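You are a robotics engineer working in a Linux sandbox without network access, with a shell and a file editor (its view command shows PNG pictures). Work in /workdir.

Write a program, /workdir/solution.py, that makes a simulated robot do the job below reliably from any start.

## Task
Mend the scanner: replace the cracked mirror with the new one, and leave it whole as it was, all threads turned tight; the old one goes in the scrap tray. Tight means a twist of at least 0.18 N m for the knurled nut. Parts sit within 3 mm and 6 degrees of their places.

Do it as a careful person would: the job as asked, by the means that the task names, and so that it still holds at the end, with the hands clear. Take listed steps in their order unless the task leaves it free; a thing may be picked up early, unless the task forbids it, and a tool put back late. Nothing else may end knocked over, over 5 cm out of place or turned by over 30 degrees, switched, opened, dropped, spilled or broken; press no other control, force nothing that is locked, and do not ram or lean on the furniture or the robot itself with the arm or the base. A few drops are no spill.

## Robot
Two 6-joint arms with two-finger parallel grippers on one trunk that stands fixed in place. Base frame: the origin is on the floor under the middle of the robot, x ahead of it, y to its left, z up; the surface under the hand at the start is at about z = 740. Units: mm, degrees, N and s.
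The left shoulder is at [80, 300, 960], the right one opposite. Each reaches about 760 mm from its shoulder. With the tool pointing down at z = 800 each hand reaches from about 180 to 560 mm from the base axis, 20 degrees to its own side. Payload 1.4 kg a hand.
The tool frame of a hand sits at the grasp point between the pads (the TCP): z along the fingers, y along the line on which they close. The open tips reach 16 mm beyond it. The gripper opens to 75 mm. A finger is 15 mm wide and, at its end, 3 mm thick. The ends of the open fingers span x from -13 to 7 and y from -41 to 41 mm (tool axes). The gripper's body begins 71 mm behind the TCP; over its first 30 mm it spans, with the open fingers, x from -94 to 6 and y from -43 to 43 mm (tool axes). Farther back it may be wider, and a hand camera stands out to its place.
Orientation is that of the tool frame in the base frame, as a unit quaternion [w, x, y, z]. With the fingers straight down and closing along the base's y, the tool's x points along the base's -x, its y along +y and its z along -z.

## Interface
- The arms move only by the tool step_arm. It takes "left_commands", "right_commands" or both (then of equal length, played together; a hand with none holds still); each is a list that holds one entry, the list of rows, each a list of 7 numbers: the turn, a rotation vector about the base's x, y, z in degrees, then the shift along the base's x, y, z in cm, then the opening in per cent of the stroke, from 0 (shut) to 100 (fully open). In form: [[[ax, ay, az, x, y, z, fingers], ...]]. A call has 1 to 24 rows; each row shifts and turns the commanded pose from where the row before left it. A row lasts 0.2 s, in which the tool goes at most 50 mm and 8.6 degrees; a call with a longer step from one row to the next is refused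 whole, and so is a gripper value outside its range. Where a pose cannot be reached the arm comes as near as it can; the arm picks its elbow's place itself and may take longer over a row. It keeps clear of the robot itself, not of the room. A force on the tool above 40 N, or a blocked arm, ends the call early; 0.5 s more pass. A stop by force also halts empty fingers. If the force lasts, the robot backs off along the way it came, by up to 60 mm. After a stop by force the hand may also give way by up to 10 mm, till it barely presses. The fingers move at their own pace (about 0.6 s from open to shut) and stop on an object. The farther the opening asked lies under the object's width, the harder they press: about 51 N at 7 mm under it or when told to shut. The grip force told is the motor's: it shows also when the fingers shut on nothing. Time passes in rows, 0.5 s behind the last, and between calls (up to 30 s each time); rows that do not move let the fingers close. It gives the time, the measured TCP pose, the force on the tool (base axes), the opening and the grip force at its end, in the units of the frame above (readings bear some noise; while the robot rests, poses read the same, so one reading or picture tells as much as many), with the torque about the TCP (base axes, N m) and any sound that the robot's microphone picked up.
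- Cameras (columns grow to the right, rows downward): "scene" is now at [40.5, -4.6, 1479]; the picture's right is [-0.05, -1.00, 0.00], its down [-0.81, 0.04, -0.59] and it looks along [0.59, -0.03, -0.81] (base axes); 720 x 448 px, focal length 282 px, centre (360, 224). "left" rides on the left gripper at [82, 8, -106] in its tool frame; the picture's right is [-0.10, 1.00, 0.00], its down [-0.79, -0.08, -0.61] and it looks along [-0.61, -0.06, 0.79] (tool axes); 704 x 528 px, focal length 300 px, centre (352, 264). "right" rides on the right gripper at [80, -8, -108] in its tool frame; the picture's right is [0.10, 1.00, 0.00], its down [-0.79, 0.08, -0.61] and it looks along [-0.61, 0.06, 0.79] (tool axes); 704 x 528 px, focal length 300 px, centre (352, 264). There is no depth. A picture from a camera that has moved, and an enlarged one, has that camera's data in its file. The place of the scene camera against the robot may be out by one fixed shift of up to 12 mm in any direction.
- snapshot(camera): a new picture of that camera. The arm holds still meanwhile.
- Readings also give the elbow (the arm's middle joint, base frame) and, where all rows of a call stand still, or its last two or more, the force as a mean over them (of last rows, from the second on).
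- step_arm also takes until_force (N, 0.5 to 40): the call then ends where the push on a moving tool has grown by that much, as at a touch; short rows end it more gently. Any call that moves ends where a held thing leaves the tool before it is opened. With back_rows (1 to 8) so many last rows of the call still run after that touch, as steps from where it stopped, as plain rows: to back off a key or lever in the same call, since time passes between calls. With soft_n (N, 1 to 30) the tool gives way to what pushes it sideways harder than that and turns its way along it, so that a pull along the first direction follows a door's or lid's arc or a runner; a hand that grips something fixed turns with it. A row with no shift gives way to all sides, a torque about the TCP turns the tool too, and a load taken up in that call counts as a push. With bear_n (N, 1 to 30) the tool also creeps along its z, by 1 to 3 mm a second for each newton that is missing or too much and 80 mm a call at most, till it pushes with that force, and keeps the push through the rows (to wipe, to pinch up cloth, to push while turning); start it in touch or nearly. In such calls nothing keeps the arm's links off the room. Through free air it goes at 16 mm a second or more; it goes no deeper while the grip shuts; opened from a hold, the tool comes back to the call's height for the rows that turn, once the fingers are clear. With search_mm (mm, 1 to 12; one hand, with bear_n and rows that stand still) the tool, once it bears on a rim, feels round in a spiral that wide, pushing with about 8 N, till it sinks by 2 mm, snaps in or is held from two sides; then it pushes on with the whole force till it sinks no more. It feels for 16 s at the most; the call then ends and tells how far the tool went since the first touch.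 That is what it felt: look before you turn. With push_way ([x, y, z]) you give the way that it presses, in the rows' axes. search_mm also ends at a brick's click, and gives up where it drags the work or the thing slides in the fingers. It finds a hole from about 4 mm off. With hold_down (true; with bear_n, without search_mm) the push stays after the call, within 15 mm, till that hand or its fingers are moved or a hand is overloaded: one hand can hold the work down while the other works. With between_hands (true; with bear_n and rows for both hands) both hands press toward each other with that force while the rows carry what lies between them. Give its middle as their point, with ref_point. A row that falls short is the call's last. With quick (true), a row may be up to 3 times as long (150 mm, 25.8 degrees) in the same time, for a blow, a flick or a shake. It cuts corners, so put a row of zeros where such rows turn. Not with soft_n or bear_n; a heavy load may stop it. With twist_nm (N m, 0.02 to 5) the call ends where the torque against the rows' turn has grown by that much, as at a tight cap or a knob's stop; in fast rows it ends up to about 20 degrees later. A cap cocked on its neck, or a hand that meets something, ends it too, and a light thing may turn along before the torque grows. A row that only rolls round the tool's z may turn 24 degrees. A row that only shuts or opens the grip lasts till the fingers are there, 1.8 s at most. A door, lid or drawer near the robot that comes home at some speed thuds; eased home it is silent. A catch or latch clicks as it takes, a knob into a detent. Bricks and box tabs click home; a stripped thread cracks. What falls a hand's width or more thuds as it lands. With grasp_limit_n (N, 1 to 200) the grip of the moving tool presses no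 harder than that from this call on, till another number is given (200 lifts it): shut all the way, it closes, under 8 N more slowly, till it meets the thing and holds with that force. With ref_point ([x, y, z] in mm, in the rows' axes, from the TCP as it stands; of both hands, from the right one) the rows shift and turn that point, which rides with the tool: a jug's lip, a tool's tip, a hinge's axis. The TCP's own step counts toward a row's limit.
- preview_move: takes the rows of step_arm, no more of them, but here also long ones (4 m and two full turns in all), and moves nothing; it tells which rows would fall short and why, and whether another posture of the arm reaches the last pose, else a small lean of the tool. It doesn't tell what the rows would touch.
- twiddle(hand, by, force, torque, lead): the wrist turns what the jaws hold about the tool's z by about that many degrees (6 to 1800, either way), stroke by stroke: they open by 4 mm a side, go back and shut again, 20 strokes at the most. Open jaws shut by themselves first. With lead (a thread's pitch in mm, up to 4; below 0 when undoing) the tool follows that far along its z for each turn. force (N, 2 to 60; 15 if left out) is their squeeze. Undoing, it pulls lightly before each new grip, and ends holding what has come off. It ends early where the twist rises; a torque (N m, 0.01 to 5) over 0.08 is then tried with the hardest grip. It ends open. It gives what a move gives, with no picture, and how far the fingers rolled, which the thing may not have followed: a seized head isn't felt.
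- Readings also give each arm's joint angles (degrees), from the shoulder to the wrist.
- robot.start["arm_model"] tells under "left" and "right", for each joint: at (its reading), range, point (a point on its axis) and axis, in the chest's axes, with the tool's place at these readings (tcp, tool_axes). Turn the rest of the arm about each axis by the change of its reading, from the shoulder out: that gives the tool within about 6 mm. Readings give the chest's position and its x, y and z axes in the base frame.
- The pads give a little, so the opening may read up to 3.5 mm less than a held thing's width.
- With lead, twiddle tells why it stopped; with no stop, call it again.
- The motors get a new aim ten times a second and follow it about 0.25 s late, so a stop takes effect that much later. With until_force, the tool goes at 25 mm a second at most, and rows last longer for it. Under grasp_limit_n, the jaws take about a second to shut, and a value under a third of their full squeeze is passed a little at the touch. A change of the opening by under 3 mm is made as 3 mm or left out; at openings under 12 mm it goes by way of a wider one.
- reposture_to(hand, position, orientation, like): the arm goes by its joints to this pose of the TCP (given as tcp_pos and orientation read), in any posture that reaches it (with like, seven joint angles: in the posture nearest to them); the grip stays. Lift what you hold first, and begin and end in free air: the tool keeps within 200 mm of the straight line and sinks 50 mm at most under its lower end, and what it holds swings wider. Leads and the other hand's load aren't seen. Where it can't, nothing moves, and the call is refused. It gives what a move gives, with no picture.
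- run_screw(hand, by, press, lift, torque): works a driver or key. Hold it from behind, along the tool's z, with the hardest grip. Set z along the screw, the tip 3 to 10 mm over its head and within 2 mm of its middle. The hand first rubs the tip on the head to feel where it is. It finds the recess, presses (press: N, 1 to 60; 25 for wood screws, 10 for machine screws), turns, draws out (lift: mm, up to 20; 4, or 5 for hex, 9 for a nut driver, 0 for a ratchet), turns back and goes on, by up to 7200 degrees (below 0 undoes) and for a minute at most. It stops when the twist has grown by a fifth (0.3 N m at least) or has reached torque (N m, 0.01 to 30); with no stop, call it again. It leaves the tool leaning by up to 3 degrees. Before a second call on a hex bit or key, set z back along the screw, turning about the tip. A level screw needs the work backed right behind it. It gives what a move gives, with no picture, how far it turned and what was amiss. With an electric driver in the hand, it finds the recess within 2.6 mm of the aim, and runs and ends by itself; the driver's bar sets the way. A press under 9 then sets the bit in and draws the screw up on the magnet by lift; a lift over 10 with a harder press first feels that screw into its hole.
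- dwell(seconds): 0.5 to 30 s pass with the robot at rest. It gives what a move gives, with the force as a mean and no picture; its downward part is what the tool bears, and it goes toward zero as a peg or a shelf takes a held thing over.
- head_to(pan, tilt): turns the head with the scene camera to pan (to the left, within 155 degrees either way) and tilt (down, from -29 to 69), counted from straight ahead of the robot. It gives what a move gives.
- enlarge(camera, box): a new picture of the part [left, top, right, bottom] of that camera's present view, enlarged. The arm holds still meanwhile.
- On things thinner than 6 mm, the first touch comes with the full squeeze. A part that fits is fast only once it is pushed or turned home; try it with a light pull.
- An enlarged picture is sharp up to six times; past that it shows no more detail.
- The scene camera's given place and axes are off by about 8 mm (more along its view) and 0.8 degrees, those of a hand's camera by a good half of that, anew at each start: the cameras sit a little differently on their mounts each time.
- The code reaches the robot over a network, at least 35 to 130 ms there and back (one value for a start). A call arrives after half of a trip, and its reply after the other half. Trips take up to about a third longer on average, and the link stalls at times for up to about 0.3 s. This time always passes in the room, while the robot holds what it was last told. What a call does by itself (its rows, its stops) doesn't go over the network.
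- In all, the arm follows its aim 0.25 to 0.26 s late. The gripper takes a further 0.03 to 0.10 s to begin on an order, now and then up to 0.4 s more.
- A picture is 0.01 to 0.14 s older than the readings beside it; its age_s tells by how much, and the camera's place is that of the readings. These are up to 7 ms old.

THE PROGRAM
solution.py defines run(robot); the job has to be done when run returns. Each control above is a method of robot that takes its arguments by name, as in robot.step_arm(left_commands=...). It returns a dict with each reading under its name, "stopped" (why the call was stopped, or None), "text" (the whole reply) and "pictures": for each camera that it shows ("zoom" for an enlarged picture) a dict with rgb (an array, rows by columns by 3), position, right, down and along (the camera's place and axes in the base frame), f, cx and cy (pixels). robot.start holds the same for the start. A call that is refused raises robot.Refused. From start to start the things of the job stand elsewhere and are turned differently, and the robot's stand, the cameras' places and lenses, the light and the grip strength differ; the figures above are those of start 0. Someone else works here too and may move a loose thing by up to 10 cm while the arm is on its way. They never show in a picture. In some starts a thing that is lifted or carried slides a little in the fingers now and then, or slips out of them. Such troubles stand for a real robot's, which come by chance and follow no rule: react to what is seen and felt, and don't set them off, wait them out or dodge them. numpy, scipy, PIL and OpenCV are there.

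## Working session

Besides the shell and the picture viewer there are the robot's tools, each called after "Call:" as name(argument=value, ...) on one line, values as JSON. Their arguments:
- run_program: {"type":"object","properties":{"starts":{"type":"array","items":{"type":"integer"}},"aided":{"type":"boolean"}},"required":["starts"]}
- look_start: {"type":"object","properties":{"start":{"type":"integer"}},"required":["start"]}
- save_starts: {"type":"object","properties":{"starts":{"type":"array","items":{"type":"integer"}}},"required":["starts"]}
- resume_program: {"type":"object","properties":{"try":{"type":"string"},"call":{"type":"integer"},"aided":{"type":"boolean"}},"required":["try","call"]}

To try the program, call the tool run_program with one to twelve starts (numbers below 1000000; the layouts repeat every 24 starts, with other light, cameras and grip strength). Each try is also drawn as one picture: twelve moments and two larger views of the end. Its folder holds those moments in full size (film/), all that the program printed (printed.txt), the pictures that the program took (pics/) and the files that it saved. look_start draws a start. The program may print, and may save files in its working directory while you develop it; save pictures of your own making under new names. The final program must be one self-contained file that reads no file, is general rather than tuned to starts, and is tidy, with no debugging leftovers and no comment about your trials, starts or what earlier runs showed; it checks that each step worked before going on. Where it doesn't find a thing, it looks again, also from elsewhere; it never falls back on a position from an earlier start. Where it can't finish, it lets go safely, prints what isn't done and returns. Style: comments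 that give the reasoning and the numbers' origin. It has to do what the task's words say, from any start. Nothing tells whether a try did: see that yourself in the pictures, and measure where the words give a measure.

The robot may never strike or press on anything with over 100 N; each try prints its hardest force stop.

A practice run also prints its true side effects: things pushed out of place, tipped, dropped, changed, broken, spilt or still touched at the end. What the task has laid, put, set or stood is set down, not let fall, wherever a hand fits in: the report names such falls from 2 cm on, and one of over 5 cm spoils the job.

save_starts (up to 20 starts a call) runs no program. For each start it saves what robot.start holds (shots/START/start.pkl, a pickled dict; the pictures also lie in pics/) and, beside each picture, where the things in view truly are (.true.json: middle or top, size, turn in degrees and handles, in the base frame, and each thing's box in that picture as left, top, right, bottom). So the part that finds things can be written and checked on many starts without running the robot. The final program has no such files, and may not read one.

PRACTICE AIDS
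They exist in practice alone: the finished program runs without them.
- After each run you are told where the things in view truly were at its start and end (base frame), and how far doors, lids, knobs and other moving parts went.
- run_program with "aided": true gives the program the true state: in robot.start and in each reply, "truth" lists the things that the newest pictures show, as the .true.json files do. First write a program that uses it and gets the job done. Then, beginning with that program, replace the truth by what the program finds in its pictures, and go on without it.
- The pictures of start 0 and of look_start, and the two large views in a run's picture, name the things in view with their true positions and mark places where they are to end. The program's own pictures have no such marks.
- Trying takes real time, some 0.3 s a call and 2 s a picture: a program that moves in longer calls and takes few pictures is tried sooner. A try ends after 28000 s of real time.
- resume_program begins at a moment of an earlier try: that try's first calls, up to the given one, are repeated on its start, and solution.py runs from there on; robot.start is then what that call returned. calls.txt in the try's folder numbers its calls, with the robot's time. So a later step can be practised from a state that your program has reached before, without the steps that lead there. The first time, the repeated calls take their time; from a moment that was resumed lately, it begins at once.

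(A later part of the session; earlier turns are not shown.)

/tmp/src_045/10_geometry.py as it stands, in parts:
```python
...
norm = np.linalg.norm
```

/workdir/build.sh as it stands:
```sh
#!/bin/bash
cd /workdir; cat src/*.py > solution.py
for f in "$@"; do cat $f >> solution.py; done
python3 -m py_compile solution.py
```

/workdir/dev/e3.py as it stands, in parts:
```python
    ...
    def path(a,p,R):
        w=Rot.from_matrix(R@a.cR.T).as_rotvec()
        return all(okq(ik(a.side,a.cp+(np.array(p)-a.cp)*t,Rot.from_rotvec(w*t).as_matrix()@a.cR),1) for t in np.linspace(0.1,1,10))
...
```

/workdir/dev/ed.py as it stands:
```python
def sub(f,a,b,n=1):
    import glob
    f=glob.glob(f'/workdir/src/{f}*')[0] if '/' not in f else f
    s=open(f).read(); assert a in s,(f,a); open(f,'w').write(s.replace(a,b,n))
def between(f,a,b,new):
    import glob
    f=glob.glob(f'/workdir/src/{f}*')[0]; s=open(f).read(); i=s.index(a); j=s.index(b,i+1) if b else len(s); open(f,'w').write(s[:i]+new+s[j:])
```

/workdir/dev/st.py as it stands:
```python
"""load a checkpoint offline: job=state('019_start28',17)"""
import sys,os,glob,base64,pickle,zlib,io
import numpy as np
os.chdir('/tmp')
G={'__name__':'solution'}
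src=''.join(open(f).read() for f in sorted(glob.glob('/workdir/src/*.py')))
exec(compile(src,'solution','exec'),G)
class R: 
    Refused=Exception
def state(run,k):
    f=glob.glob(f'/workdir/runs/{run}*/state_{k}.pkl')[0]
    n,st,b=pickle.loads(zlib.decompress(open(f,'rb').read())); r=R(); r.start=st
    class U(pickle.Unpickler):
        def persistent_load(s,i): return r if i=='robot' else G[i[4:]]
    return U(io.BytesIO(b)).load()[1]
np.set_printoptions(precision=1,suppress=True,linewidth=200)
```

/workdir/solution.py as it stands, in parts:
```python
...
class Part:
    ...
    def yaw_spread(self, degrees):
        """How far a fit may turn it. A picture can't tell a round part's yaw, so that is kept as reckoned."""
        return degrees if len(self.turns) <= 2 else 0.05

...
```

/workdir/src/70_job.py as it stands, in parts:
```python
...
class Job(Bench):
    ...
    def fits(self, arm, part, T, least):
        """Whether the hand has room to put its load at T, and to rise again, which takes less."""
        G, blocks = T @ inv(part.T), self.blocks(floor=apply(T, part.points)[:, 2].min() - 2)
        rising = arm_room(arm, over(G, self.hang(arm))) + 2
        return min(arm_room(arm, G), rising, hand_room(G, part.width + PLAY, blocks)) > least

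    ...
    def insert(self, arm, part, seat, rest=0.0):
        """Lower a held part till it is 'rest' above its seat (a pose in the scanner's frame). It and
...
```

Call:
run_program(starts=[156,157,158,159,160,161,162,163,164,165,166,167])

```text
start 156: the program ran to its end; ended at 1624 s after 881 calls; force stops 0; side effects: none; picture: runs/048_start156/film.png
truly, at the start (base frame, mm): scanner body middle [391.0, 4.0, 800.0], turned -97.0 degrees; mirror middle [460.0, -277.0, 764.0], turned -122.0 degrees; light shield middle [391.0, 4.0, 795.0], turned -97.0 degrees; scanner window middle [391.0, 4.0, 812.0], turned -97.0 degrees; laser head middle [391.0, 4.0, 854.0], turned -97.0 degrees; knurled nut middle [398.0, 56.0, 854.0], turned -97.0 degrees; knurled nut middle [385.0, -47.0, 854.0], turned -97.0 degrees; cracked mirror middle [391.0, 4.0, 810.0], turned -97.0 degrees; scan scrap top [471.0, 217.0, 744.0], turned -124.0 degrees; scrap tray middle [471.0, 217.0, 755.0], turned -124.0 degrees; leaflet middle [678.0, -207.0, 873.0], turned -107.0 degrees
truly, at the end (base frame, mm): scanner body middle [390.0, 4.0, 800.0], turned -98.0 degrees; light shield middle [391.0, 4.0, 795.0], turned -97.0 degrees; scanner window middle [391.0, 4.0, 812.0], turned -97.0 degrees; laser head middle [391.0, 4.0, 854.0], turned -98.0 degrees; knurled nut middle [397.0, 55.0, 854.0], turned -54.0 degrees; knurled nut middle [383.0, -48.0, 854.0], turned -104.0 degrees; cracked mirror middle [472.0, 220.0, 768.0], turned 53.0 degrees; scan scrap top [471.0, 217.0, 744.0], turned -124.0 degrees
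While trying to fit the new mirror: the new mirror isn't seen.
A nut is tight: the twist read 0.41 N m.
A nut is tight: the twist read 0.37 N m.
The scanner is mended.
calls 881 t 1624.3

start 157: the program ran to its end; ended at 1427 s after 787 calls; force stops 0; side effects: none; picture: runs/048_start157/film.png
truly, at the start (base frame, mm): scanner body middle [473.0, -190.0, 800.0], turned -73.0 degrees; mirror middle [429.0, -433.0, 764.0], turned -102.0 degrees; light shield middle [473.0, -190.0, 795.0], turned -73.0 degrees; scanner window middle [473.0, -190.0, 812.0], turned -73.0 degrees; laser head middle [473.0, -190.0, 854.0], turned -73.0 degrees; knurled nut middle [459.0, -140.0, 854.0], turned -73.0 degrees; knurled nut middle [488.0, -240.0, 854.0], turned -73.0 degrees; cracked mirror middle [473.0, -190.0, 810.0], turned -73.0 degrees; scan scrap top [476.0, 22.0, 744.0], turned -89.0 degrees; scrap tray middle [476.0, 22.0, 755.0], turned -89.0 degrees; leaflet middle [689.0, -280.0, 873.0], turned -84.0 degrees
truly, at the end (base frame, mm): scanner body middle [473.0, -190.0, 800.0], turned -74.0 degrees; mirror middle [473.0, -191.0, 810.0], turned -74.0 degrees; light shield middle [473.0, -191.0, 795.0], turned -74.0 degrees; scanner window middle [473.0, -191.0, 812.0], turned -85.0 degrees; laser head middle [473.0, -190.0, 854.0], turned -74.0 degrees; knurled nut middle [459.0, -140.0, 854.0], turned -33.0 degrees; knurled nut middle [488.0, -240.0, 854.0], turned 61.0 degrees; cracked mirror middle [479.0, 23.0, 768.0], turned -89.0 degrees; scan scrap top [476.0, 23.0, 744.0], turned -89.0 degrees
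While trying to fit the window: the window has been moved.
While trying to put a nut on and turn it tight: the right hand was stopped: stopped in row 6 (right hand): the held thing left the tool; the commanded pose is now the measured one.
A nut is tight: the twist read 0.40 N m.
A nut is tight: the twist read 0.37 N m.
The scanner is mended.
calls 787 t 1427.4

start 158: the program ran to its end; ended at 1444 s after 798 calls; force stops 0; side effects: none; picture: runs/048_start158/film.png
truly, at the start (base frame, mm): scanner body middle [446.0, -252.0, 800.0], turned -82.0 degrees; mirror middle [598.0, -288.0, 764.0], turned -109.0 degrees; light shield middle [446.0, -252.0, 795.0], turned -82.0 degrees; scanner window middle [446.0, -252.0, 812.0], turned -82.0 degrees; laser head middle [445.0, -252.0, 854.0], turned -82.0 degrees; knurled nut middle [438.0, -201.0, 854.0], turned -82.0 degrees; knurled nut middle [453.0, -304.0, 854.0], turned -82.0 degrees; scan scrap top [362.0, -64.0, 744.0], turned 157.0 degrees; scrap tray middle [362.0, -64.0, 755.0], turned 157.0 degrees
truly, at the end (base frame, mm): scanner body middle [444.0, -253.0, 800.0], turned -84.0 degrees; mirror middle [444.0, -253.0, 810.0], turned -84.0 degrees; light shield middle [444.0, -254.0, 795.0], turned -84.0 degrees; scanner window middle [444.0, -253.0, 812.0], turned -85.0 degrees; laser head middle [444.0, -254.0, 854.0], turned -84.0 degrees; knurled nut middle [439.0, -201.0, 854.0], turned -43.0 degrees; knurled nut middle [450.0, -305.0, 854.0], turned -40.0 degrees; cracked mirror middle [364.0, -65.0, 768.0], turned 158.0 degrees; scan scrap top [362.0, -63.0, 744.0], turned 157.0 degrees
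While trying to fit the light shield: the light shield has been moved.
A nut is tight: the twist read 0.38 N m.
A nut is tight: the twist read 0.36 N m.
The scanner is mended.
calls 798 t 1444.2

start 159: the program ran to its end; ended at 1537 s after 889 calls; force stops 0; side effects: none; picture: runs/048_start159/film.png
truly, at the start (base frame, mm): scanner body middle [477.0, -151.0, 800.0], turned -146.0 degrees; mirror middle [434.0, -335.0, 764.0], turned 20.0 degrees; light shield middle [477.0, -151.0, 795.0], turned -146.0 degrees; scanner window middle [477.0, -151.0, 812.0], turned -146.0 degrees; laser head middle [477.0, -151.0, 854.0], turned -146.0 degrees; knurled nut middle [520.0, -122.0, 854.0], turned -146.0 degrees; knurled nut middle [433.0, -180.0, 854.0], turned -146.0 degrees; cracked mirror middle [477.0, -151.0, 810.0], turned -146.0 degrees; scan scrap top [527.0, 54.0, 744.0], turned -84.0 degrees; scrap tray middle [527.0, 54.0, 755.0], turned -84.0 degrees
truly, at the end (base frame, mm): scanner body middle [477.0, -151.0, 800.0], turned -148.0 degrees; mirror middle [476.0, -151.0, 810.0], turned -149.0 degrees; light shield middle [476.0, -151.0, 795.0], turned -148.0 degrees; scanner window middle [476.0, -151.0, 812.0], turned -149.0 degrees; laser head middle [476.0, -151.0, 854.0], turned -148.0 degrees; knurled nut middle [521.0, -124.0, 854.0], turned -55.0 degrees; knurled nut middle [432.0, -178.0, 854.0], turned -112.0 degrees; cracked mirror middle [532.0, 59.0, 768.0], turned -116.0 degrees; scan scrap top [527.0, 54.0, 744.0], turned -84.0 degrees
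While trying to fit the light shield: the light shield has been moved.
A nut is tight: the twist read 0.41 N m.
A nut is tight: the twist read 0.39 N m.
The scanner is mended.
calls 889 t 1537.4

start 160: the program ran to its end; ended at 1339 s after 782 calls; force stops 0; side effects: none; picture: runs/048_start160/film.png
truly, at the start (base frame, mm): scanner body middle [434.0, -220.0, 800.0], turned -106.0 degrees; mirror middle [427.0, -437.0, 764.0], turned -59.0 degrees; light shield middle [434.0, -220.0, 795.0], turned -106.0 degrees; scanner window middle [434.0, -220.0, 812.0], turned -106.0 degrees; laser head middle [434.0, -220.0, 854.0], turned -106.0 degrees; knurled nut middle [449.0, -170.0, 854.0], turned -106.0 degrees; knurled nut middle [419.0, -270.0, 854.0], turned -106.0 degrees; cracked mirror middle [434.0, -220.0, 810.0], turned -106.0 degrees; scan scrap top [450.0, 107.0, 744.0], turned -74.0 degrees; scrap tray middle [450.0, 107.0, 755.0], turned -74.0 degrees
truly, at the end (base frame, mm): scanner body middle [434.0, -219.0, 800.0], turned -106.0 degrees; mirror middle [433.0, -219.0, 810.0], turned -106.0 degrees; light shield middle [433.0, -220.0, 795.0], turned -105.0 degrees; scanner window middle [433.0, -220.0, 812.0], turned -106.0 degrees; laser head middle [433.0, -219.0, 854.0], turned -106.0 degrees; knurled nut middle [448.0, -169.0, 854.0], turned -65.0 degrees; knurled nut middle [420.0, -269.0, 854.0], turned -71.0 degrees; cracked mirror middle [454.0, 111.0, 768.0], turned -24.0 degrees; scan scrap top [450.0, 108.0, 744.0], turned -74.0 degrees
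A nut is tight: the twist read 0.37 N m.
A nut is tight: the twist read 0.39 N m.
The scanner is mended.
calls 782 t 1339.4

start 161: the program ran to its end; ended at 1365 s after 793 calls; force stops 0; side effects: none; picture: runs/048_start161/film.png
truly, at the start (base frame, mm): scanner body middle [354.0, -163.0, 800.0], turned -73.0 degrees; mirror middle [482.0, -334.0, 764.0], turned -143.0 degrees; light shield middle [354.0, -163.0, 795.0], turned -73.0 degrees; scanner window middle [354.0, -163.0, 812.0], turned -73.0 degrees; laser head middle [354.0, -163.0, 854.0], turned -73.0 degrees; knurled nut middle [340.0, -113.0, 854.0], turned -73.0 degrees; knurled nut middle [369.0, -213.0, 854.0], turned -73.0 degrees; cracked mirror middle [354.0, -163.0, 810.0], turned -73.0 degrees; scan scrap top [428.0, 5.0, 744.0], turned -96.0 degrees; scrap tray middle [428.0, 5.0, 755.0], turned -96.0 degrees
truly, at the end (base frame, mm): scanner body middle [353.0, -164.0, 800.0], turned -74.0 degrees; mirror middle [352.0, -164.0, 810.0], turned -74.0 degrees; light shield middle [352.0, -164.0, 795.0], turned -74.0 degrees; scanner window middle [352.0, -164.0, 812.0], turned -75.0 degrees; laser head middle [352.0, -164.0, 854.0], turned -74.0 degrees; knurled nut middle [339.0, -114.0, 854.0], turned -34.0 degrees; knurled nut middle [367.0, -214.0, 854.0], turned -34.0 degrees; cracked mirror middle [433.0, 6.0, 768.0], turned -68.0 degrees; scan scrap top [428.0, 5.0, 744.0], turned -96.0 degrees
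A nut is tight: the twist read 0.36 N m.
A nut is tight: the twist read 0.37 N m.
The scanner is mended.
calls 793 t 1364.9

start 162: the program ran to its end; ended at 1311 s after 793 calls; force stops 0; side effects: none; picture: runs/048_start162/film.png
truly, at the start (base frame, mm): scanner body middle [372.0, -414.0, 800.0], turned -117.0 degrees; mirror middle [576.0, -180.0, 764.0], turned 173.0 degrees; light shield middle [372.0, -414.0, 795.0], turned -117.0 degrees; scanner window middle [372.0, -414.0, 812.0], turned -117.0 degrees; laser head middle [372.0, -414.0, 854.0], turned -117.0 degrees; knurled nut middle [396.0, -367.0, 854.0], turned -117.0 degrees; knurled nut middle [349.0, -460.0, 854.0], turned -117.0 degrees; cracked mirror middle [372.0, -414.0, 810.0], turned -117.0 degrees; scan scrap top [478.0, -12.0, 744.0], turned -87.0 degrees; scrap tray middle [478.0, -12.0, 755.0], turned -87.0 degrees
truly, at the end (base frame, mm): scanner body middle [372.0, -413.0, 800.0], turned -117.0 degrees; mirror middle [371.0, -413.0, 810.0], turned -117.0 degrees; light shield middle [371.0, -412.0, 795.0], turned -117.0 degrees; scanner window middle [371.0, -413.0, 812.0], turned -117.0 degrees; laser head middle [371.0, -413.0, 854.0], turned -117.0 degrees; knurled nut middle [396.0, -367.0, 854.0], turned -77.0 degrees; knurled nut middle [348.0, -459.0, 854.0], turned -70.0 degrees; cracked mirror middle [481.0, -10.0, 768.0], turned -109.0 degrees; scan scrap top [478.0, -12.0, 744.0], turned -87.0 degrees
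A nut is tight: the twist read 0.39 N m.
A nut is tight: the twist read 0.38 N m.
The scanner is mended.
calls 793 t 1310.5

start 163: the program ran to its end; ended at 1408 s after 785 calls; force stops 0; side effects: none; picture: runs/048_start163/film.png
truly, at the start (base frame, mm): scanner body middle [473.0, -259.0, 800.0], turned -115.0 degrees; mirror middle [486.0, -134.0, 764.0], turned -116.0 degrees; light shield middle [473.0, -259.0, 795.0], turned -115.0 degrees; scanner window middle [473.0, -259.0, 812.0], turned -115.0 degrees; laser head middle [472.0, -259.0, 854.0], turned -115.0 degrees; knurled nut middle [494.0, -212.0, 854.0], turned -115.0 degrees; knurled nut middle [451.0, -306.0, 854.0], turned -115.0 degrees; cracked mirror middle [473.0, -259.0, 810.0], turned -115.0 degrees; scan scrap top [309.0, 15.0, 744.0], turned -19.0 degrees; scrap tray middle [309.0, 15.0, 755.0], turned -19.0 degrees
truly, at the end (base frame, mm): scanner body middle [472.0, -258.0, 800.0], turned -114.0 degrees; mirror middle [472.0, -258.0, 810.0], turned -114.0 degrees; light shield middle [473.0, -257.0, 795.0], turned -115.0 degrees; scanner window middle [472.0, -257.0, 812.0], turned -114.0 degrees; laser head middle [472.0, -258.0, 854.0], turned -115.0 degrees; knurled nut middle [493.0, -211.0, 854.0], turned -79.0 degrees; knurled nut middle [450.0, -305.0, 854.0], turned -75.0 degrees; cracked mirror middle [312.0, 13.0, 768.0], turned 161.0 degrees; scan scrap top [309.0, 15.0, 744.0], turned -19.0 degrees
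A nut is tight: the twist read 0.37 N m.
A nut is tight: the twist read 0.37 N m.
The scanner is mended.
calls 785 t 1407.5

start 164: the program ran to its end; ended at 1400 s after 815 calls; force stops 0; side effects: none; picture: runs/048_start164/film.png
truly, at the start (base frame, mm): scanner body middle [504.0, -324.0, 800.0], turned -135.0 degrees; mirror middle [689.0, -470.0, 764.0], turned 83.0 degrees; light shield middle [504.0, -324.0, 795.0], turned -135.0 degrees; scanner window middle [504.0, -324.0, 812.0], turned -135.0 degrees; laser head middle [504.0, -324.0, 854.0], turned -135.0 degrees; knurled nut middle [540.0, -287.0, 854.0], turned -135.0 degrees; knurled nut middle [467.0, -361.0, 854.0], turned -135.0 degrees; cracked mirror middle [504.0, -324.0, 810.0], turned -135.0 degrees; scan scrap top [527.0, -99.0, 744.0], turned -91.0 degrees
truly, at the end (base frame, mm): scanner body middle [504.0, -324.0, 800.0], turned -135.0 degrees; mirror middle [504.0, -324.0, 810.0], turned -132.0 degrees; light shield middle [504.0, -323.0, 795.0], turned -135.0 degrees; scanner window middle [503.0, -324.0, 812.0], turned -134.0 degrees; laser head middle [503.0, -324.0, 854.0], turned -135.0 degrees; knurled nut middle [540.0, -287.0, 854.0], turned 22.0 degrees; knurled nut middle [467.0, -361.0, 854.0], turned -100.0 degrees; cracked mirror middle [528.0, -99.0, 768.0], turned -150.0 degrees; scan scrap top [527.0, -99.0, 744.0], turned -91.0 degrees
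A nut is tight: the twist read 0.40 N m.
A nut is tight: the twist read 0.37 N m.
The scanner is mended.
calls 815 t 1400.2

start 165: the program ran to its end; ended at 1627 s after 833 calls; force stops 0; side effects: none; picture: runs/048_start165/film.png
truly, at the start (base frame, mm): scanner body middle [527.0, -144.0, 800.0], turned -118.0 degrees; mirror middle [382.0, -282.0, 764.0], turned 35.0 degrees; light shield middle [527.0, -144.0, 795.0], turned -118.0 degrees; scanner window middle [527.0, -144.0, 812.0], turned -118.0 degrees; laser head middle [527.0, -144.0, 854.0], turned -118.0 degrees; knurled nut middle [552.0, -99.0, 854.0], turned -118.0 degrees; knurled nut middle [503.0, -190.0, 854.0], turned -118.0 degrees; cracked mirror middle [527.0, -144.0, 810.0], turned -118.0 degrees; scan scrap top [402.0, 38.0, 744.0], turned -120.0 degrees; scrap tray middle [402.0, 38.0, 755.0], turned -120.0 degrees
truly, at the end (base frame, mm): scanner body middle [526.0, -143.0, 800.0], turned -120.0 degrees; mirror middle [527.0, -143.0, 810.0], turned -120.0 degrees; light shield middle [528.0, -143.0, 795.0], turned -120.0 degrees; scanner window middle [527.0, -143.0, 812.0], turned -121.0 degrees; laser head middle [527.0, -143.0, 854.0], turned -120.0 degrees; knurled nut middle [553.0, -98.0, 854.0], turned -32.0 degrees; knurled nut middle [500.0, -188.0, 854.0], turned -81.0 degrees; cracked mirror middle [404.0, 38.0, 768.0], turned -149.0 degrees; scan scrap top [402.0, 38.0, 744.0], turned -120.0 degrees
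A nut is tight: the twist read 0.38 N m.
A nut is tight: the twist read 0.36 N m.
The scanner is mended.
calls 833 t 1627.3

start 166: the program ran to its end; ended at 1373 s after 759 calls; force stops 0; side effects: none; picture: runs/048_start166/film.png
truly, at the start (base frame, mm): scanner body middle [463.0, -192.0, 800.0], turned -50.0 degrees; mirror middle [352.0, -350.0, 764.0], turned 3.0 degrees; light shield middle [463.0, -192.0, 795.0], turned -50.0 degrees; scanner window middle [463.0, -192.0, 812.0], turned -50.0 degrees; laser head middle [463.0, -192.0, 854.0], turned -50.0 degrees; knurled nut middle [429.0, -152.0, 854.0], turned -50.0 degrees; knurled nut middle [496.0, -232.0, 854.0], turned -50.0 degrees; scan scrap top [499.0, -19.0, 744.0], turned 77.0 degrees; scrap tray middle [499.0, -19.0, 755.0], turned 77.0 degrees
truly, at the end (base frame, mm): scanner body middle [462.0, -192.0, 800.0], turned -50.0 degrees; mirror middle [462.0, -192.0, 810.0], turned -53.0 degrees; light shield middle [463.0, -192.0, 795.0], turned -50.0 degrees; scanner window middle [463.0, -192.0, 812.0], turned -44.0 degrees; laser head middle [463.0, -192.0, 854.0], turned -50.0 degrees; knurled nut middle [429.0, -153.0, 854.0], turned -9.0 degrees; knurled nut middle [496.0, -232.0, 854.0], turned -9.0 degrees; cracked mirror middle [499.0, -16.0, 768.0], turned 80.0 degrees; scan scrap top [499.0, -19.0, 744.0], turned 77.0 degrees
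While trying to fit the window: the window has been moved.
A nut is tight: the twist read 0.38 N m.
A nut is tight: the twist read 0.37 N m.
The scanner is mended.
calls 759 t 1372.9

start 167: the program ran to its end; ended at 1951 s after 1036 calls; force stops 0; side effects: none; picture: runs/048_start167/film.png
truly, at the start (base frame, mm): scanner body middle [524.0, -147.0, 800.0], turned -54.0 degrees; mirror middle [403.0, -167.0, 764.0], turned -113.0 degrees; light shield middle [524.0, -147.0, 795.0], turned -54.0 degrees; scanner window middle [524.0, -147.0, 812.0], turned -54.0 degrees; laser head middle [524.0, -147.0, 854.0], turned -54.0 degrees; knurled nut middle [493.0, -104.0, 854.0], turned -54.0 degrees; knurled nut middle [554.0, -189.0, 854.0], turned -54.0 degrees; cracked mirror middle [524.0, -147.0, 810.0], turned -54.0 degrees; scan scrap top [446.0, 116.0, 744.0], turned -104.0 degrees; scrap tray middle [446.0, 116.0, 755.0], turned -104.0 degrees
truly, at the end (base frame, mm): scanner body middle [523.0, -147.0, 800.0], turned -55.0 degrees; mirror middle [523.0, -148.0, 810.0], turned -55.0 degrees; light shield middle [524.0, -148.0, 795.0], turned -55.0 degrees; scanner window middle [523.0, -147.0, 812.0], turned -55.0 degrees; laser head middle [524.0, -147.0, 854.0], turned -55.0 degrees; knurled nut middle [494.0, -105.0, 854.0], turned 88.0 degrees; knurled nut middle [553.0, -190.0, 854.0], turned -86.0 degrees; cracked mirror middle [453.0, 123.0, 768.0], turned 76.0 degrees; scan scrap top [446.0, 116.0, 744.0], turned -104.0 degrees
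While trying to put a nut on and turn it tight: the right hand was stopped: stopped in row 9 (right hand): the held thing left the tool; the commanded pose is now the measured one.
A nut is tight: the twist read 0.36 N m.
A nut is tight: the twist read 0.39 N m.
The scanner is mended.
calls 1036 t 1950.6
```

```bash
cd /workdir; for r in 047_start140 048_start164 048_start166 048_start160; do echo == $r; awk '/=== step 6/,/=== step 7/' runs/$r/trace.txt | grep "sight_seated" | sed 's/.*= /old: /'; awk '/=== step 8/,/=== step 10/' runs/$r/trace.txt | grep "sight_seated\|sink\|feel_in\|> insert\|sight_held" | awk '/> insert/{f=1} f' | sed 's/(0.8.*} //; s/F\[.*part-in-body//' | cut -c1-130; done; for f in runs/04[0678]*/trace.txt; do grep "sight_seated .* new mirror" $f | sed 's/.* y//; s/ .*//' | tr '\n' ','; echo -n " "; done
```

```text
== 047_start140
old: [-0.1 0.2 -0.4 y-179.9 t0.1] 
> insert right new mirror [0.0 0.0 0.0 y-180.0 t0.0] 0.0 call 473 t 850.6
 < sight_held right new mirror  = True  [ -0.8  -0.1 103.3  -0.   -0.7  -1.7]
 < sight_held right new mirror  = True  [-0.   0.5 31.   0.3 -0.6 -0.5]
 < sink 21.1 5  = True  [-1.3 -0.6  0.1  0.1  0.5  0. ]
 < sight_seated right new mirror = [0.2 -0.2 0.6 y-178.5 t0.7] 
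  < sight_held right light shield  = True  [-132.2   81.2  -38.    -0.2   -0.2  -55.2]
> insert right light shield [0.0 0.0 0.0 y0.0 t0.0] 0.0 call 522 t 926.0
 < sight_held right light shield  = True  [-0.8 -2.1 99.3 -0.  -0.  -0.5]
 < sight_held right light shield  = True  [ 0.   1.6 63.4  0.1  0.4 -0.1]
 < sink 52.4 5  = True  [-0.1  0.2 -1.  -0.2  0.2 -0. ]
 < sight_seated right light shield = [0.6 0.3 0.6 y0.3 t0.3] 
== 048_start164
old: [-0.0 0.3 -0.2 y-178.8 t0.1] 
> insert right new mirror [0.0 0.0 0.0 y-180.0 t0.0] 0.0 call 443 t 749.9
 < sight_held right new mirror  = True  [  1.5   0.2 102.2   0.2  -0.4  -1.3]
 < sight_held right new mirror  = True  [-0.2  0.3 31.9  0.2 -0.5 -0.6]
 < sink 21.1 5  = None  [ 0.2  0.6  0.2 -0.  -0.2  0.1]
 < sight_seated right new mirror = [0.1 -0.3 0.5 y-178.1 t0.4] 
  < sight_held right light shield  = True  [-144.3   29.6  -36.8    0.2    0.   -55.7]
> insert right light shield [0.0 0.0 0.0 y0.0 t0.0] 0.0 call 477 t 795.7
 < sight_held right light shield  = True  [  0.4  -0.4 102.1  -0.2  -0.4  -0.3]
 < sight_held right light shield  = True  [ 0.4  0.6 59.3  0.1  0.3  0.3]
 < sink 50.3 5  = None  [ 0.2  0.4 -0.7 -0.2  0.1 -0.1]
 < sight_seated right light shield = [0.6 0.4 0.4 y0.7 t0.3] 
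== 048_start166
old: [0.2 0.2 0.2 y-179.8 t0.1] 
> insert right new mirror [0.0 0.0 0.0 y-180.0 t0.0] 0.0 call 395 t 707.0
 < sight_held right new mirror  = True  [ -1.1  -1.2 101.    0.2   0.6   1. ]
 < sight_held right new mirror  = True  [-0.3  1.5 30.8  0.2  0.8  1.3]
 < sink 19.8 5  = None  [ 0.6  0.5  0.1  0.1 -0.   0.3]
 < sight_seated right new mirror = [-0.2 -0.2 0.7 y178.1 t0.6] 
  < sight_held right light shield  = True  [ 92.6 106.8 -36.9  -0.4   0.   90.3]
> insert right light shield [0.0 0.0 0.0 y-0.0 t0.0] 0.0 call 432 t 757.9
 < sight_held right light shield  = True  [ -0.3  -1.2 100.6  -0.6  -0.1   0.1]
 < sight_held right light shield  = True  [ 0.7  0.9 60.8  0.4 -0.2  0.1]
 < sink 50.8 5  = None  [ 0.5 -0.3 -0.7  0.   0.1 -0.3]
 < sight_seated right light shield = [-0.1 -0.5 0.3 y0.1 t0.3] 
== 048_start160
old: [-0.0 0.2 -0.1 y180.0 t0.0] 
> insert right new mirror [0.0 0.0 0.0 y180.0 t0.0] 0.0 call 418 t 726.6
 < sight_held right new mirror  = True  [ -1.1   1.1 101.6   0.   -0.    0.2]
 < sight_held right new mirror  = True  [ 0.9 -0.9 31.2 -0.3 -0.1 -0.3]
 < sink 21.8 5  = None  [ 0.1 -0.  -1.2 -0.   0.2 -0.2]
 < sight_seated right new mirror = [0.1 -0.2 0.0 y-179.8 t0.1] 
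  < sight_held right light shield  = True  [-137.8   60.2  -37.1    0.1    0.3  -84.7]
> insert right light shield [0.0 0.0 0.0 y0.0 t0.0] 0.0 call 454 t 773.8
 < sight_held right light shield  = True  [  0.5  -0.5 101.2  -0.1   0.1   0.1]
 < sight_held right light shield  = True  [ 0.2 -0.9 60.8 -0.1  0.4  0.2]
 < sink 49.6 5  = None  [-0.8  0.  -0.5 -0.3 -0.1 -0. ]
 < sight_seated right light shield = [-1.1 0.1 0.2 y0.4 t0.2] 
-178.2, 179.8, -178.6, -179.9, -177.5, -179.8, 179.6, -179.6, -180.0, -179.9, -179.6, 178.3, 179.7, 179.5, 179.3, -179.8, -179.9, -178.5, -179.6, -179.0, 179.5, 179.5, 180.0, 179.9, -179.6, -178.9, 180.0, -178.9, -179.7, 179.7, 179.5, -179.8, 180.0, 178.8, 180.0, -178.1, -179.6, 178.1, 179.4, 
```

```bash
cd /workdir && cat > /tmp/my.py <<'EOF'
import sys,glob,json; sys.path.insert(0,'/workdir/dev')
from st import *
from PIL import Image
from multiprocessing import Pool
inv,gap,Picture,search=G['inv'],G['gap'],G['Picture'],G['search']
run,body,lo,hi=sys.argv[1],G['upright'](*map(float,sys.argv[2].split(',')[:2]),786,float(sys.argv[2].split(',')[2])),int(sys.argv[3]),int(sys.argv[4])
D=f'/workdir/runs/{run}/pics/'
def load(n):
    d=json.load(open(D+'%03d_zoom.json'%n)); d['rgb']=np.array(Image.open(D+'%03d_zoom.png'%n).convert('RGB')); return Picture(d)
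ns=sorted(int(f.split('/')[-1][:-9]) for f in glob.glob(D+'*_zoom.png'))
def one(n):
    p=load(n)
    if np.linalg.norm((p.told-body)[:3,3])>260: return
    f=search(p,lambda T:G['body_edges'](p,G['BODY'],T,[]),inv(p.told)@body,[10]*3+[4]*3,30,range(-8,9,4),(-15,0,15))
    f=search(p,lambda T:G['body_edges'](p,G['BODY'],T,[]),f.T,[5]*3+[2]*3,4)
    if f.share<0.6: return
    out=[]
    for m in (n,n+1):
        if m not in ns: continue
        q=load(m); cover=[(s,f.T) for s in G['BODY']]
        for name,others in (('bare',cover),('shield',cover+[(s,f.T) for s in G['SHIELD']])):
            g=search(q,lambda T:G['visible_edges'](q,G['MIRROR'],T,others),f.T,[0.8,0.8,2,1.5,1.5,8],0,(0,180),(0,))
            T=inv(f.T)@g.T
            if g.share>0.6: out.append('%d %s y%.1f n%d s%.2f sd%.1f'%(m,name,G['wrap'](2*G['yaw_of'](T))/2,g.count,g.share,np.sqrt(np.linalg.inv(g.information+1e-6*np.eye(6))[5,5])))
    return '%d body %.2f | '%(n,f.share)+' | '.join(out) if out else None
with Pool(6) as P: print('\n'.join(x for x in P.map(one,[n for n in ns if lo<=n<=hi]) if x))
EOF
python3 /tmp/my.py 045_start145 494,-231,-82 470 620; python3 /tmp/my.py 045_start132 391,4,-97 440 600
```

```text
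506 body 0.82 | 506 bare y2.7 n102 s0.92 sd1.4 | 506 shield y2.7 n91 s0.93 sd1.6 | 507 bare y2.8 n159 s0.82 sd0.6 | 507 shield y2.9 n142 s0.80 sd0.7
507 body 0.82 | 507 bare y2.7 n160 s0.82 sd0.6 | 507 shield y2.9 n142 s0.80 sd0.7
530 body 0.72 | 530 bare y2.7 n136 s0.89 sd1.3 | 530 shield y2.7 n123 s0.88 sd1.6 | 531 bare y2.5 n99 s0.86 sd2.0 | 531 shield y2.6 n87 s0.84 sd2.5
531 body 0.82 | 531 bare y2.4 n108 s0.86 sd1.9 | 531 shield y2.4 n85 s0.82 sd2.3
535 body 0.84 | 535 bare y2.9 n75 s0.61 sd2.4
548 body 0.75 | 548 bare y2.5 n100 s0.83 sd2.4 | 548 shield y2.8 n97 s0.89 sd3.5 | 549 bare y2.5 n181 s0.81 sd1.2 | 549 shield y2.6 n176 s0.86 sd1.4
549 body 0.71 | 549 bare y2.6 n184 s0.82 sd1.1 | 549 shield y2.6 n176 s0.86 sd1.4
575 body 0.89 | 575 bare y2.7 n122 s0.79 sd1.7 | 575 shield y2.6 n118 s0.84 sd1.9 | 576 bare y3.7 n100 s0.79 sd2.3 | 576 shield y3.1 n95 s0.83 sd2.7
576 body 0.91 | 576 bare y3.7 n100 s0.79 sd2.3 | 576 shield y3.2 n94 s0.82 sd2.7
587 body 0.89 | 587 bare y3.7 n94 s0.74 sd2.5 | 587 shield y3.7 n93 s0.81 sd2.7 | 588 bare y3.1 n145 s0.85 sd1.5 | 588 shield y2.8 n139 s0.89 sd1.7
588 body 0.85 | 588 bare y3.0 n142 s0.83 sd1.5 | 588 shield y2.8 n138 s0.88 sd1.7multiprocessing.pool.RemoteTraceback: 
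"""
Traceback (most recent call last):
  File "/tmp/my.py", line 14, in one
    f=search(p,lambda T:G['body_edges'](p,G['BODY'],T,[]),inv(p.told)@body,[10]*3+[4]*3,30,range(-8,9,4),(-15,0,15))
  File "solution", line 347, in search
  File "solution", line 232, in alignment
  File "solution", line 226, in colours
cv2.error: OpenCV(4.12.0) /io/opencv/modules/imgproc/src/imgwarp.cpp:1713: error: (-215:Assertion failed) dst.cols < SHRT_MAX && dst.rows < SHRT_MAX && src.cols < SHRT_MAX && src.rows < SHRT_MAX in function 'remap'

"""

The above exception was the direct cause of the following exception:

Traceback (most recent call last):
  File "/tmp/my.py", line 26, in <module>
    with Pool(6) as P: print('\n'.join(x for x in P.map(one,[n for n in ns if lo<=n<=hi]) if x))
                                                  ~~~~~^^^^^^^^^^^^^^^^^^^^^^^^^^^^^^^^^^
cv2.error: OpenCV(4.12.0) /io/opencv/modules/imgproc/src/imgwarp.cpp:1713: error: (-215:Assertion failed) dst.cols < SHRT_MAX && dst.rows < SHRT_MAX && src.cols < SHRT_MAX && src.rows < SHRT_MAX in function 'remap'
```

```bash
cd /workdir && for r in 048_start166 048_start164 040_start124; do echo == $r; awk '/=== step 8/,/=== step 9/' runs/$r/trace.txt | grep -B1 "< sight \|sight_held\|sight_seated\|> pick" | grep -v "^--\|plan\|sight_body" | sed 's/(0.8.*} //; s/F\[.*part-in-body//; s/  */ /g' | cut -c1-110 | tail -17; done
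```

```text
== 048_start166
 fit#96 reach 10 n 249 share 0.99 [-2.5 0.9 -1.2 -0.2 -0.1 -0.3] 0.1s
< sight right new mirror False = True [342.4 -355.3 739.6 y2.9 t0.0][]
> pick right new mirror 10 10 call 381 t 687.9
 fit#97 reach 10 n 263 share 0.95 [ 0.4 0.9 -0.3 -0. -0.1 -0.2] 0.1s
 < sight right new mirror = True [342.7 -354.4 739.3 y2.7 t0.0][]
 fit#99 reach 12 n 159 share 0.83 [ 0.1 -0.1 -0.4 -0.2 0.9 -1.2] 0.4s
 < sight_held right new mirror = True [-48.3 187.1 -37.8 -0.4 0.1 53.8]
 fit#101 reach 12 n 158 share 0.83 [-0.3 0. 0.3 -0.1 -0.3 0.8] 0.3s
 < sight_held right new mirror = True [ -1.1 -1.2 101. 0.2 0.6 1. ]
 fit#104 reach 12 n 162 share 0.84 [-0.5 -0. 0.6 0.2 -0.9 1.5] 0.3s
 < sight_held right new mirror = True [-0.3 1.5 30.8 0.2 0.8 1.3]
 fit#107 reach 0 n 184 share 0.89 [ 0.2 0.2 0.7 0.2 -0.5 -1.9] 0.3s
 < sight_seated right new mirror = [-0.2 -0.2 0.7 y178.1 t0.6] 
== 048_start164
 fit#103 reach 12 n 75 share 0.85 [-0.8 0. 0.3 0.1 -2.3 0.8] 0.4s
 < sight_held right new mirror = True [ 34.4 187.7 99.9 0.7 -1. -75. ]
 fit#104 reach 10 n 166 share 0.91 [ 2.6 -1. -0.4 0. -0. -0.9] 0.1s
 < sight right new mirror = True [399.6 -156.2 739.5 y149.4 t0.0][]
 fit#105 reach 10 n 181 share 0.89 [ 1.2 0.6 0.4 -0.2 -0.1 -0.1] 0.1s
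< sight right new mirror False = True [398.3 -156.1 739.8 y149.3 t0.0][]
> pick right new mirror 10 180 call 431 t 732.7
 fit#106 reach 10 n 252 share 0.89 [-1.6 0.9 0.2 -0. 0.1 -0. ] 0.1s
 < sight right new mirror = True [399.2 -157.7 740.0 y149.2 t0.0][]
 fit#108 reach 12 n 149 share 0.79 [ 0.1 0.1 -0.3 0.1 1.3 0.9] 0.3s
 < sight_held right new mirror = True [ 46.6 186.7 -37.1 -0.1 0.2 -76.8]
 fit#110 reach 12 n 145 share 0.78 [-0.3 -0. 0.3 -0.1 -1. -1.8] 0.4s
 < sight_held right new mirror = True [ 1.5 0.2 102.2 0.2 -0.4 -1.3]
 fit#113 reach 12 n 150 share 0.81 [-0.6 -0.1 0.8 -0.2 -1. -1.3] 0.3s
 < sight_held right new mirror = True [-0.2 0.3 31.9 0.2 -0.5 -0.6]
 fit#116 reach 0 n 165 share 0.86 [-0.1 0.3 0.5 0. 0.4 1.9] 0.2s
 < sight_seated right new mirror = [0.1 -0.3 0.5 y-178.1 t0.4] 
== 040_start124
 fit#156 reach 12 n 160 share 0.84 [-0. 0.1 -0. -0.2 -0.2 -0.1] 0.4s
 < sight_held right new mirror = True [-139.1 92.9 101.1 -0.4 0.2 -59.8]
 fit#157 reach 10 n 271 share 0.93 [-2.1 0.2 -1.3 0.1 0.2 5.5] 0.1s
 < sight right new mirror = True [346.3 -194.6 739.8 y-149.5 t0.0][]
 fit#158 reach 10 n 253 share 0.98 [ 0.7 2.1 0.5 0.2 0.1 -0.1] 0.2s
< sight right new mirror False = True [346.8 -196.8 740.3 y-149.5 t0.0][]
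> pick right new mirror 10 170 call 560 t 1000.4
 fit#159 reach 10 n 286 share 0.97 [-0.7 -0.9 -1.1 0.2 0.1 0.2] 0.1s
 < sight right new mirror = True [346.9 -195.7 739.2 y-149.4 t0.0][]
 fit#161 reach 12 n 175 share 0.91 [ 0.3 0.1 1. -0.3 -1.3 -1.8] 0.3s
 < sight_held right new mirror = True [-140.9 89.6 -37.3 -0.2 0.4 -53.8]
 fit#163 reach 12 n 159 share 0.83 [-1.1 0. 1.4 0.2 -1.8 -3.5] 0.3s
 < sight_held right new mirror = True [ -0.5 -0.5 102.5 -0.9 -1.7 -3.6]
 fit#166 reach 12 n 149 share 0.79 [-1.2 -0.2 1.6 0. -1.8 -3.1] 0.3s
 < sight_held right new mirror = True [ 0.5 1.2 30.7 0.5 -0.3 -0.8]
 fit#169 reach 0 n 170 share 0.84 [-0.1 0. 0.3 0. 0.6 2.5] 0.3s
 < sight_seated right new mirror = [0.1 -0.0 0.3 y-177.5 t0.6] 
```

```bash
cd /workdir && python3 - <<'EOF'
import glob,re,numpy as np
rows=[]
for f in sorted(glob.glob('runs/04[04678]*/trace.txt')):
    L=open(f).read().split('=== step 8')[1:]
    if not L: continue
    L='=== step 8'.join(L).split('=== step 9')[0].split('\n')
    s=None; fits=[]
    for l in L:
        if '> pick' in l: s=[]; yaw=l.split()[-5]
        m=re.search(r'fit#\d+ reach (\d+) n (\d+) share (\S+) \[(.*)\]',l)
        if m: fits.append((int(m[1]),int(m[2]),float(m[3]),[float(v) for v in m[4].split()]))
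        if 'sight_held' in l:
            a,b=fits[-2:]
            s.append((b if b[2]>a[2]+0.05 else a)[3][5])
        m=re.search(r'sight_seated .* new mirror.* y(\S+) ',l)
        if m:
            e=(float(m[1])+90)%180-90; rows.append((f[5:17],yaw,sum(s),e)); break
for r in sorted(rows,key=lambda r:r[3]): print('%s yaw%s sum %.1f seat %.1f'%(r[0][9:],r[1],r[2],r[3]),end=' | ')
a=np.array([r[2:] for r in rows]); print('\nstd seat %.2f, std if frozen %.2f'%(a[:,1].std(),(a[:,0]+a[:,1]).std()),'max',abs(a[:,1]).max(),abs(a.sum(1)).max(),np.polyfit(a[:,0],a[:,1],1))
EOF
```

```text
166 yaw10 sum 2.8 seat -1.9 | 131 yaw170 sum 0.1 seat -1.7 | 162 yaw170 sum -0.2 seat -1.2 | 146 yaw170 sum 1.9 seat -0.7 | 167 yaw80 sum 1.1 seat -0.6 | 135 yaw260 sum 1.3 seat -0.5 | 143 yaw80 sum 0.0 seat -0.5 | 150 yaw170 sum -0.5 seat -0.5 | 159 yaw260 sum 0.0 seat -0.5 | 126 yaw170 sum -0.7 seat -0.4 | 15/ yaw260 sum 0.0 seat -0.4 | 134 yaw100 sum -0.9 seat -0.3 | 158 yaw100 sum -0.5 seat -0.3 | 121 yaw100 sum 0.4 seat -0.2 | 23/ yaw80 sum 0.1 seat -0.2 | 152 yaw80 sum -0.2 seat -0.1 | 128 yaw80 sum 0.0 seat 0.0 | 12/ yaw100 sum -0.2 seat 0.0 | 13/ yaw80 sum -0.2 seat 0.0 | 151 yaw10 sum 0.2 seat 0.0 | 155 yaw100 sum 0.3 seat 0.0 | 161 yaw100 sum 0.7 seat 0.0 | 163 yaw110 sum -0.4 seat 0.0 | 123 yaw90 sum -0.6 seat 0.1 | 129 yaw100 sum -1.0 seat 0.1 | 139 yaw110 sum -0.5 seat 0.1 | 125 yaw220 sum -1.9 seat 0.2 | 138 yaw100 sum 0.9 seat 0.2 | 160 yaw80 sum -0.4 seat 0.2 | 157 yaw80 sum 0.8 seat 0.3 | 127 yaw10 sum 0.2 seat 0.4 | 130 yaw100 sum -0.2 seat 0.4 | 141 yaw80 sum -0.9 seat 0.4 | 153 yaw100 sum -0.3 seat 0.4 | 165 yaw80 sum -0.4 seat 0.4 | 142 yaw10 sum -0.1 seat 1.0 | 154 yaw170 sum -1.3 seat 1.1 | 156 yaw170 sum -1.3 seat 1.1 | 122 yaw170 sum -1.9 seat 1.4 | 140 yaw190 sum -2.1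 seat 1.5 | 120 yaw10 sum -0.6 seat 1.8 | 164 yaw180 sum -2.3 seat 1.9 | 124 yaw170 sum -3.5 seat 2.5 | 
std seat 0.86, std if frozen 0.74 max 2.5 1.7000000000000113 [-0.5742859 -0.0363655]
```

```bash
cd /workdir && cat > /tmp/e.py <<'EOF'
import sys; sys.path.insert(0,'dev')
from ed import sub
sub('60','''            spread = [2, 0.7, 2, 0.7, 1.5, part.yaw_spread(3)]
''','''            spread = [2, 0.7, 2, 0.7, 1.5, part.yaw_spread(1)]   # seen sideways, a mirror's yaw errs by more
''')
EOF
python3 /tmp/e.py; ./build.sh; grep -c DEV solution.py; awk 'length>120' solution.py | wc -l; python3 -c "import solution"; cp solution.py /tmp/solution_049.py; rm -rf /tmp/src_049; cp -r src /tmp/src_049; diff /tmp/solution_045.py solution.py | grep '^>' | cut -c1-125
```

```text
0
0
>     def __init__(self, picture, camera, about=None):
>         self.eye, places = camera[:3, 3], self.place(np.indices(self.SHAPE).transpose(1, 2, 0))
>         points = apply(inv(camera), places)
>         if about is not None:   # a sheen pales a patch of it, so one spot is judged by its own surroundings
>             teal &= norm(places - about, axis=2) < 80
>     def inland(self):
>         """Each cell's distance from the table's edge, beyond the first 20 mm."""
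>         table = self.shadow(self.place(np.argwhere(self.room() > 20)))
>         return cv2.distanceTransform(np.uint8(table), cv2.DIST_L2, 5) * self.CELL
> 
>         things = np.uint8((self.inland() > 0) & self.seen & ~self.bare & ~known)
>         things = cv2.morphologyEx(things, cv2.MORPH_OPEN, np.ones((5, 5)))
>         that push. Free of it, the tool creeps 1.5 mm a call for each newton."""
>                 return
>             # If the wide picture confirms it where it was, only the laser head's play has spoilt the close one.
>                 return rough if rough.merit > 0.8 and norm(gap(expected, rough.T)[:3]) < 3 else None
>             spread = [2, 0.7, 2, 0.7, 1.5, part.yaw_spread(1)]   # seen sideways, a mirror's yaw errs by more
>         # What slips from the fingers may roll on, so it had better not be carried toward the table's edge.
>         cost = 2 * np.maximum(110 - self.map.inland()[tuple(self.map.cell(points).T)], 0)
>         table = TableMap(arm.picture(), arm.camera, T[:3, 3])
>                 # Fingers that hold it too low do no harm, if the part is then within 2 mm of its rest.
>                 if not self.fits(arm, part, raised(self.survey.body() @ seat, rest + 2), 0.3):
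>             # The pushing arm yields unseen by a millimetre or more, so a part that is home reads under 0.
>             for push, feel, near in ((5, False, 0.8), (9, False, 0.8), (9, True, 0.8), (9, True, 2)):
>                 if feel:
>                 arm.sink(height(), push)
>                 if height() < near:
>                     return self.release(arm, part, "scanner", raised(seat, rest))
```

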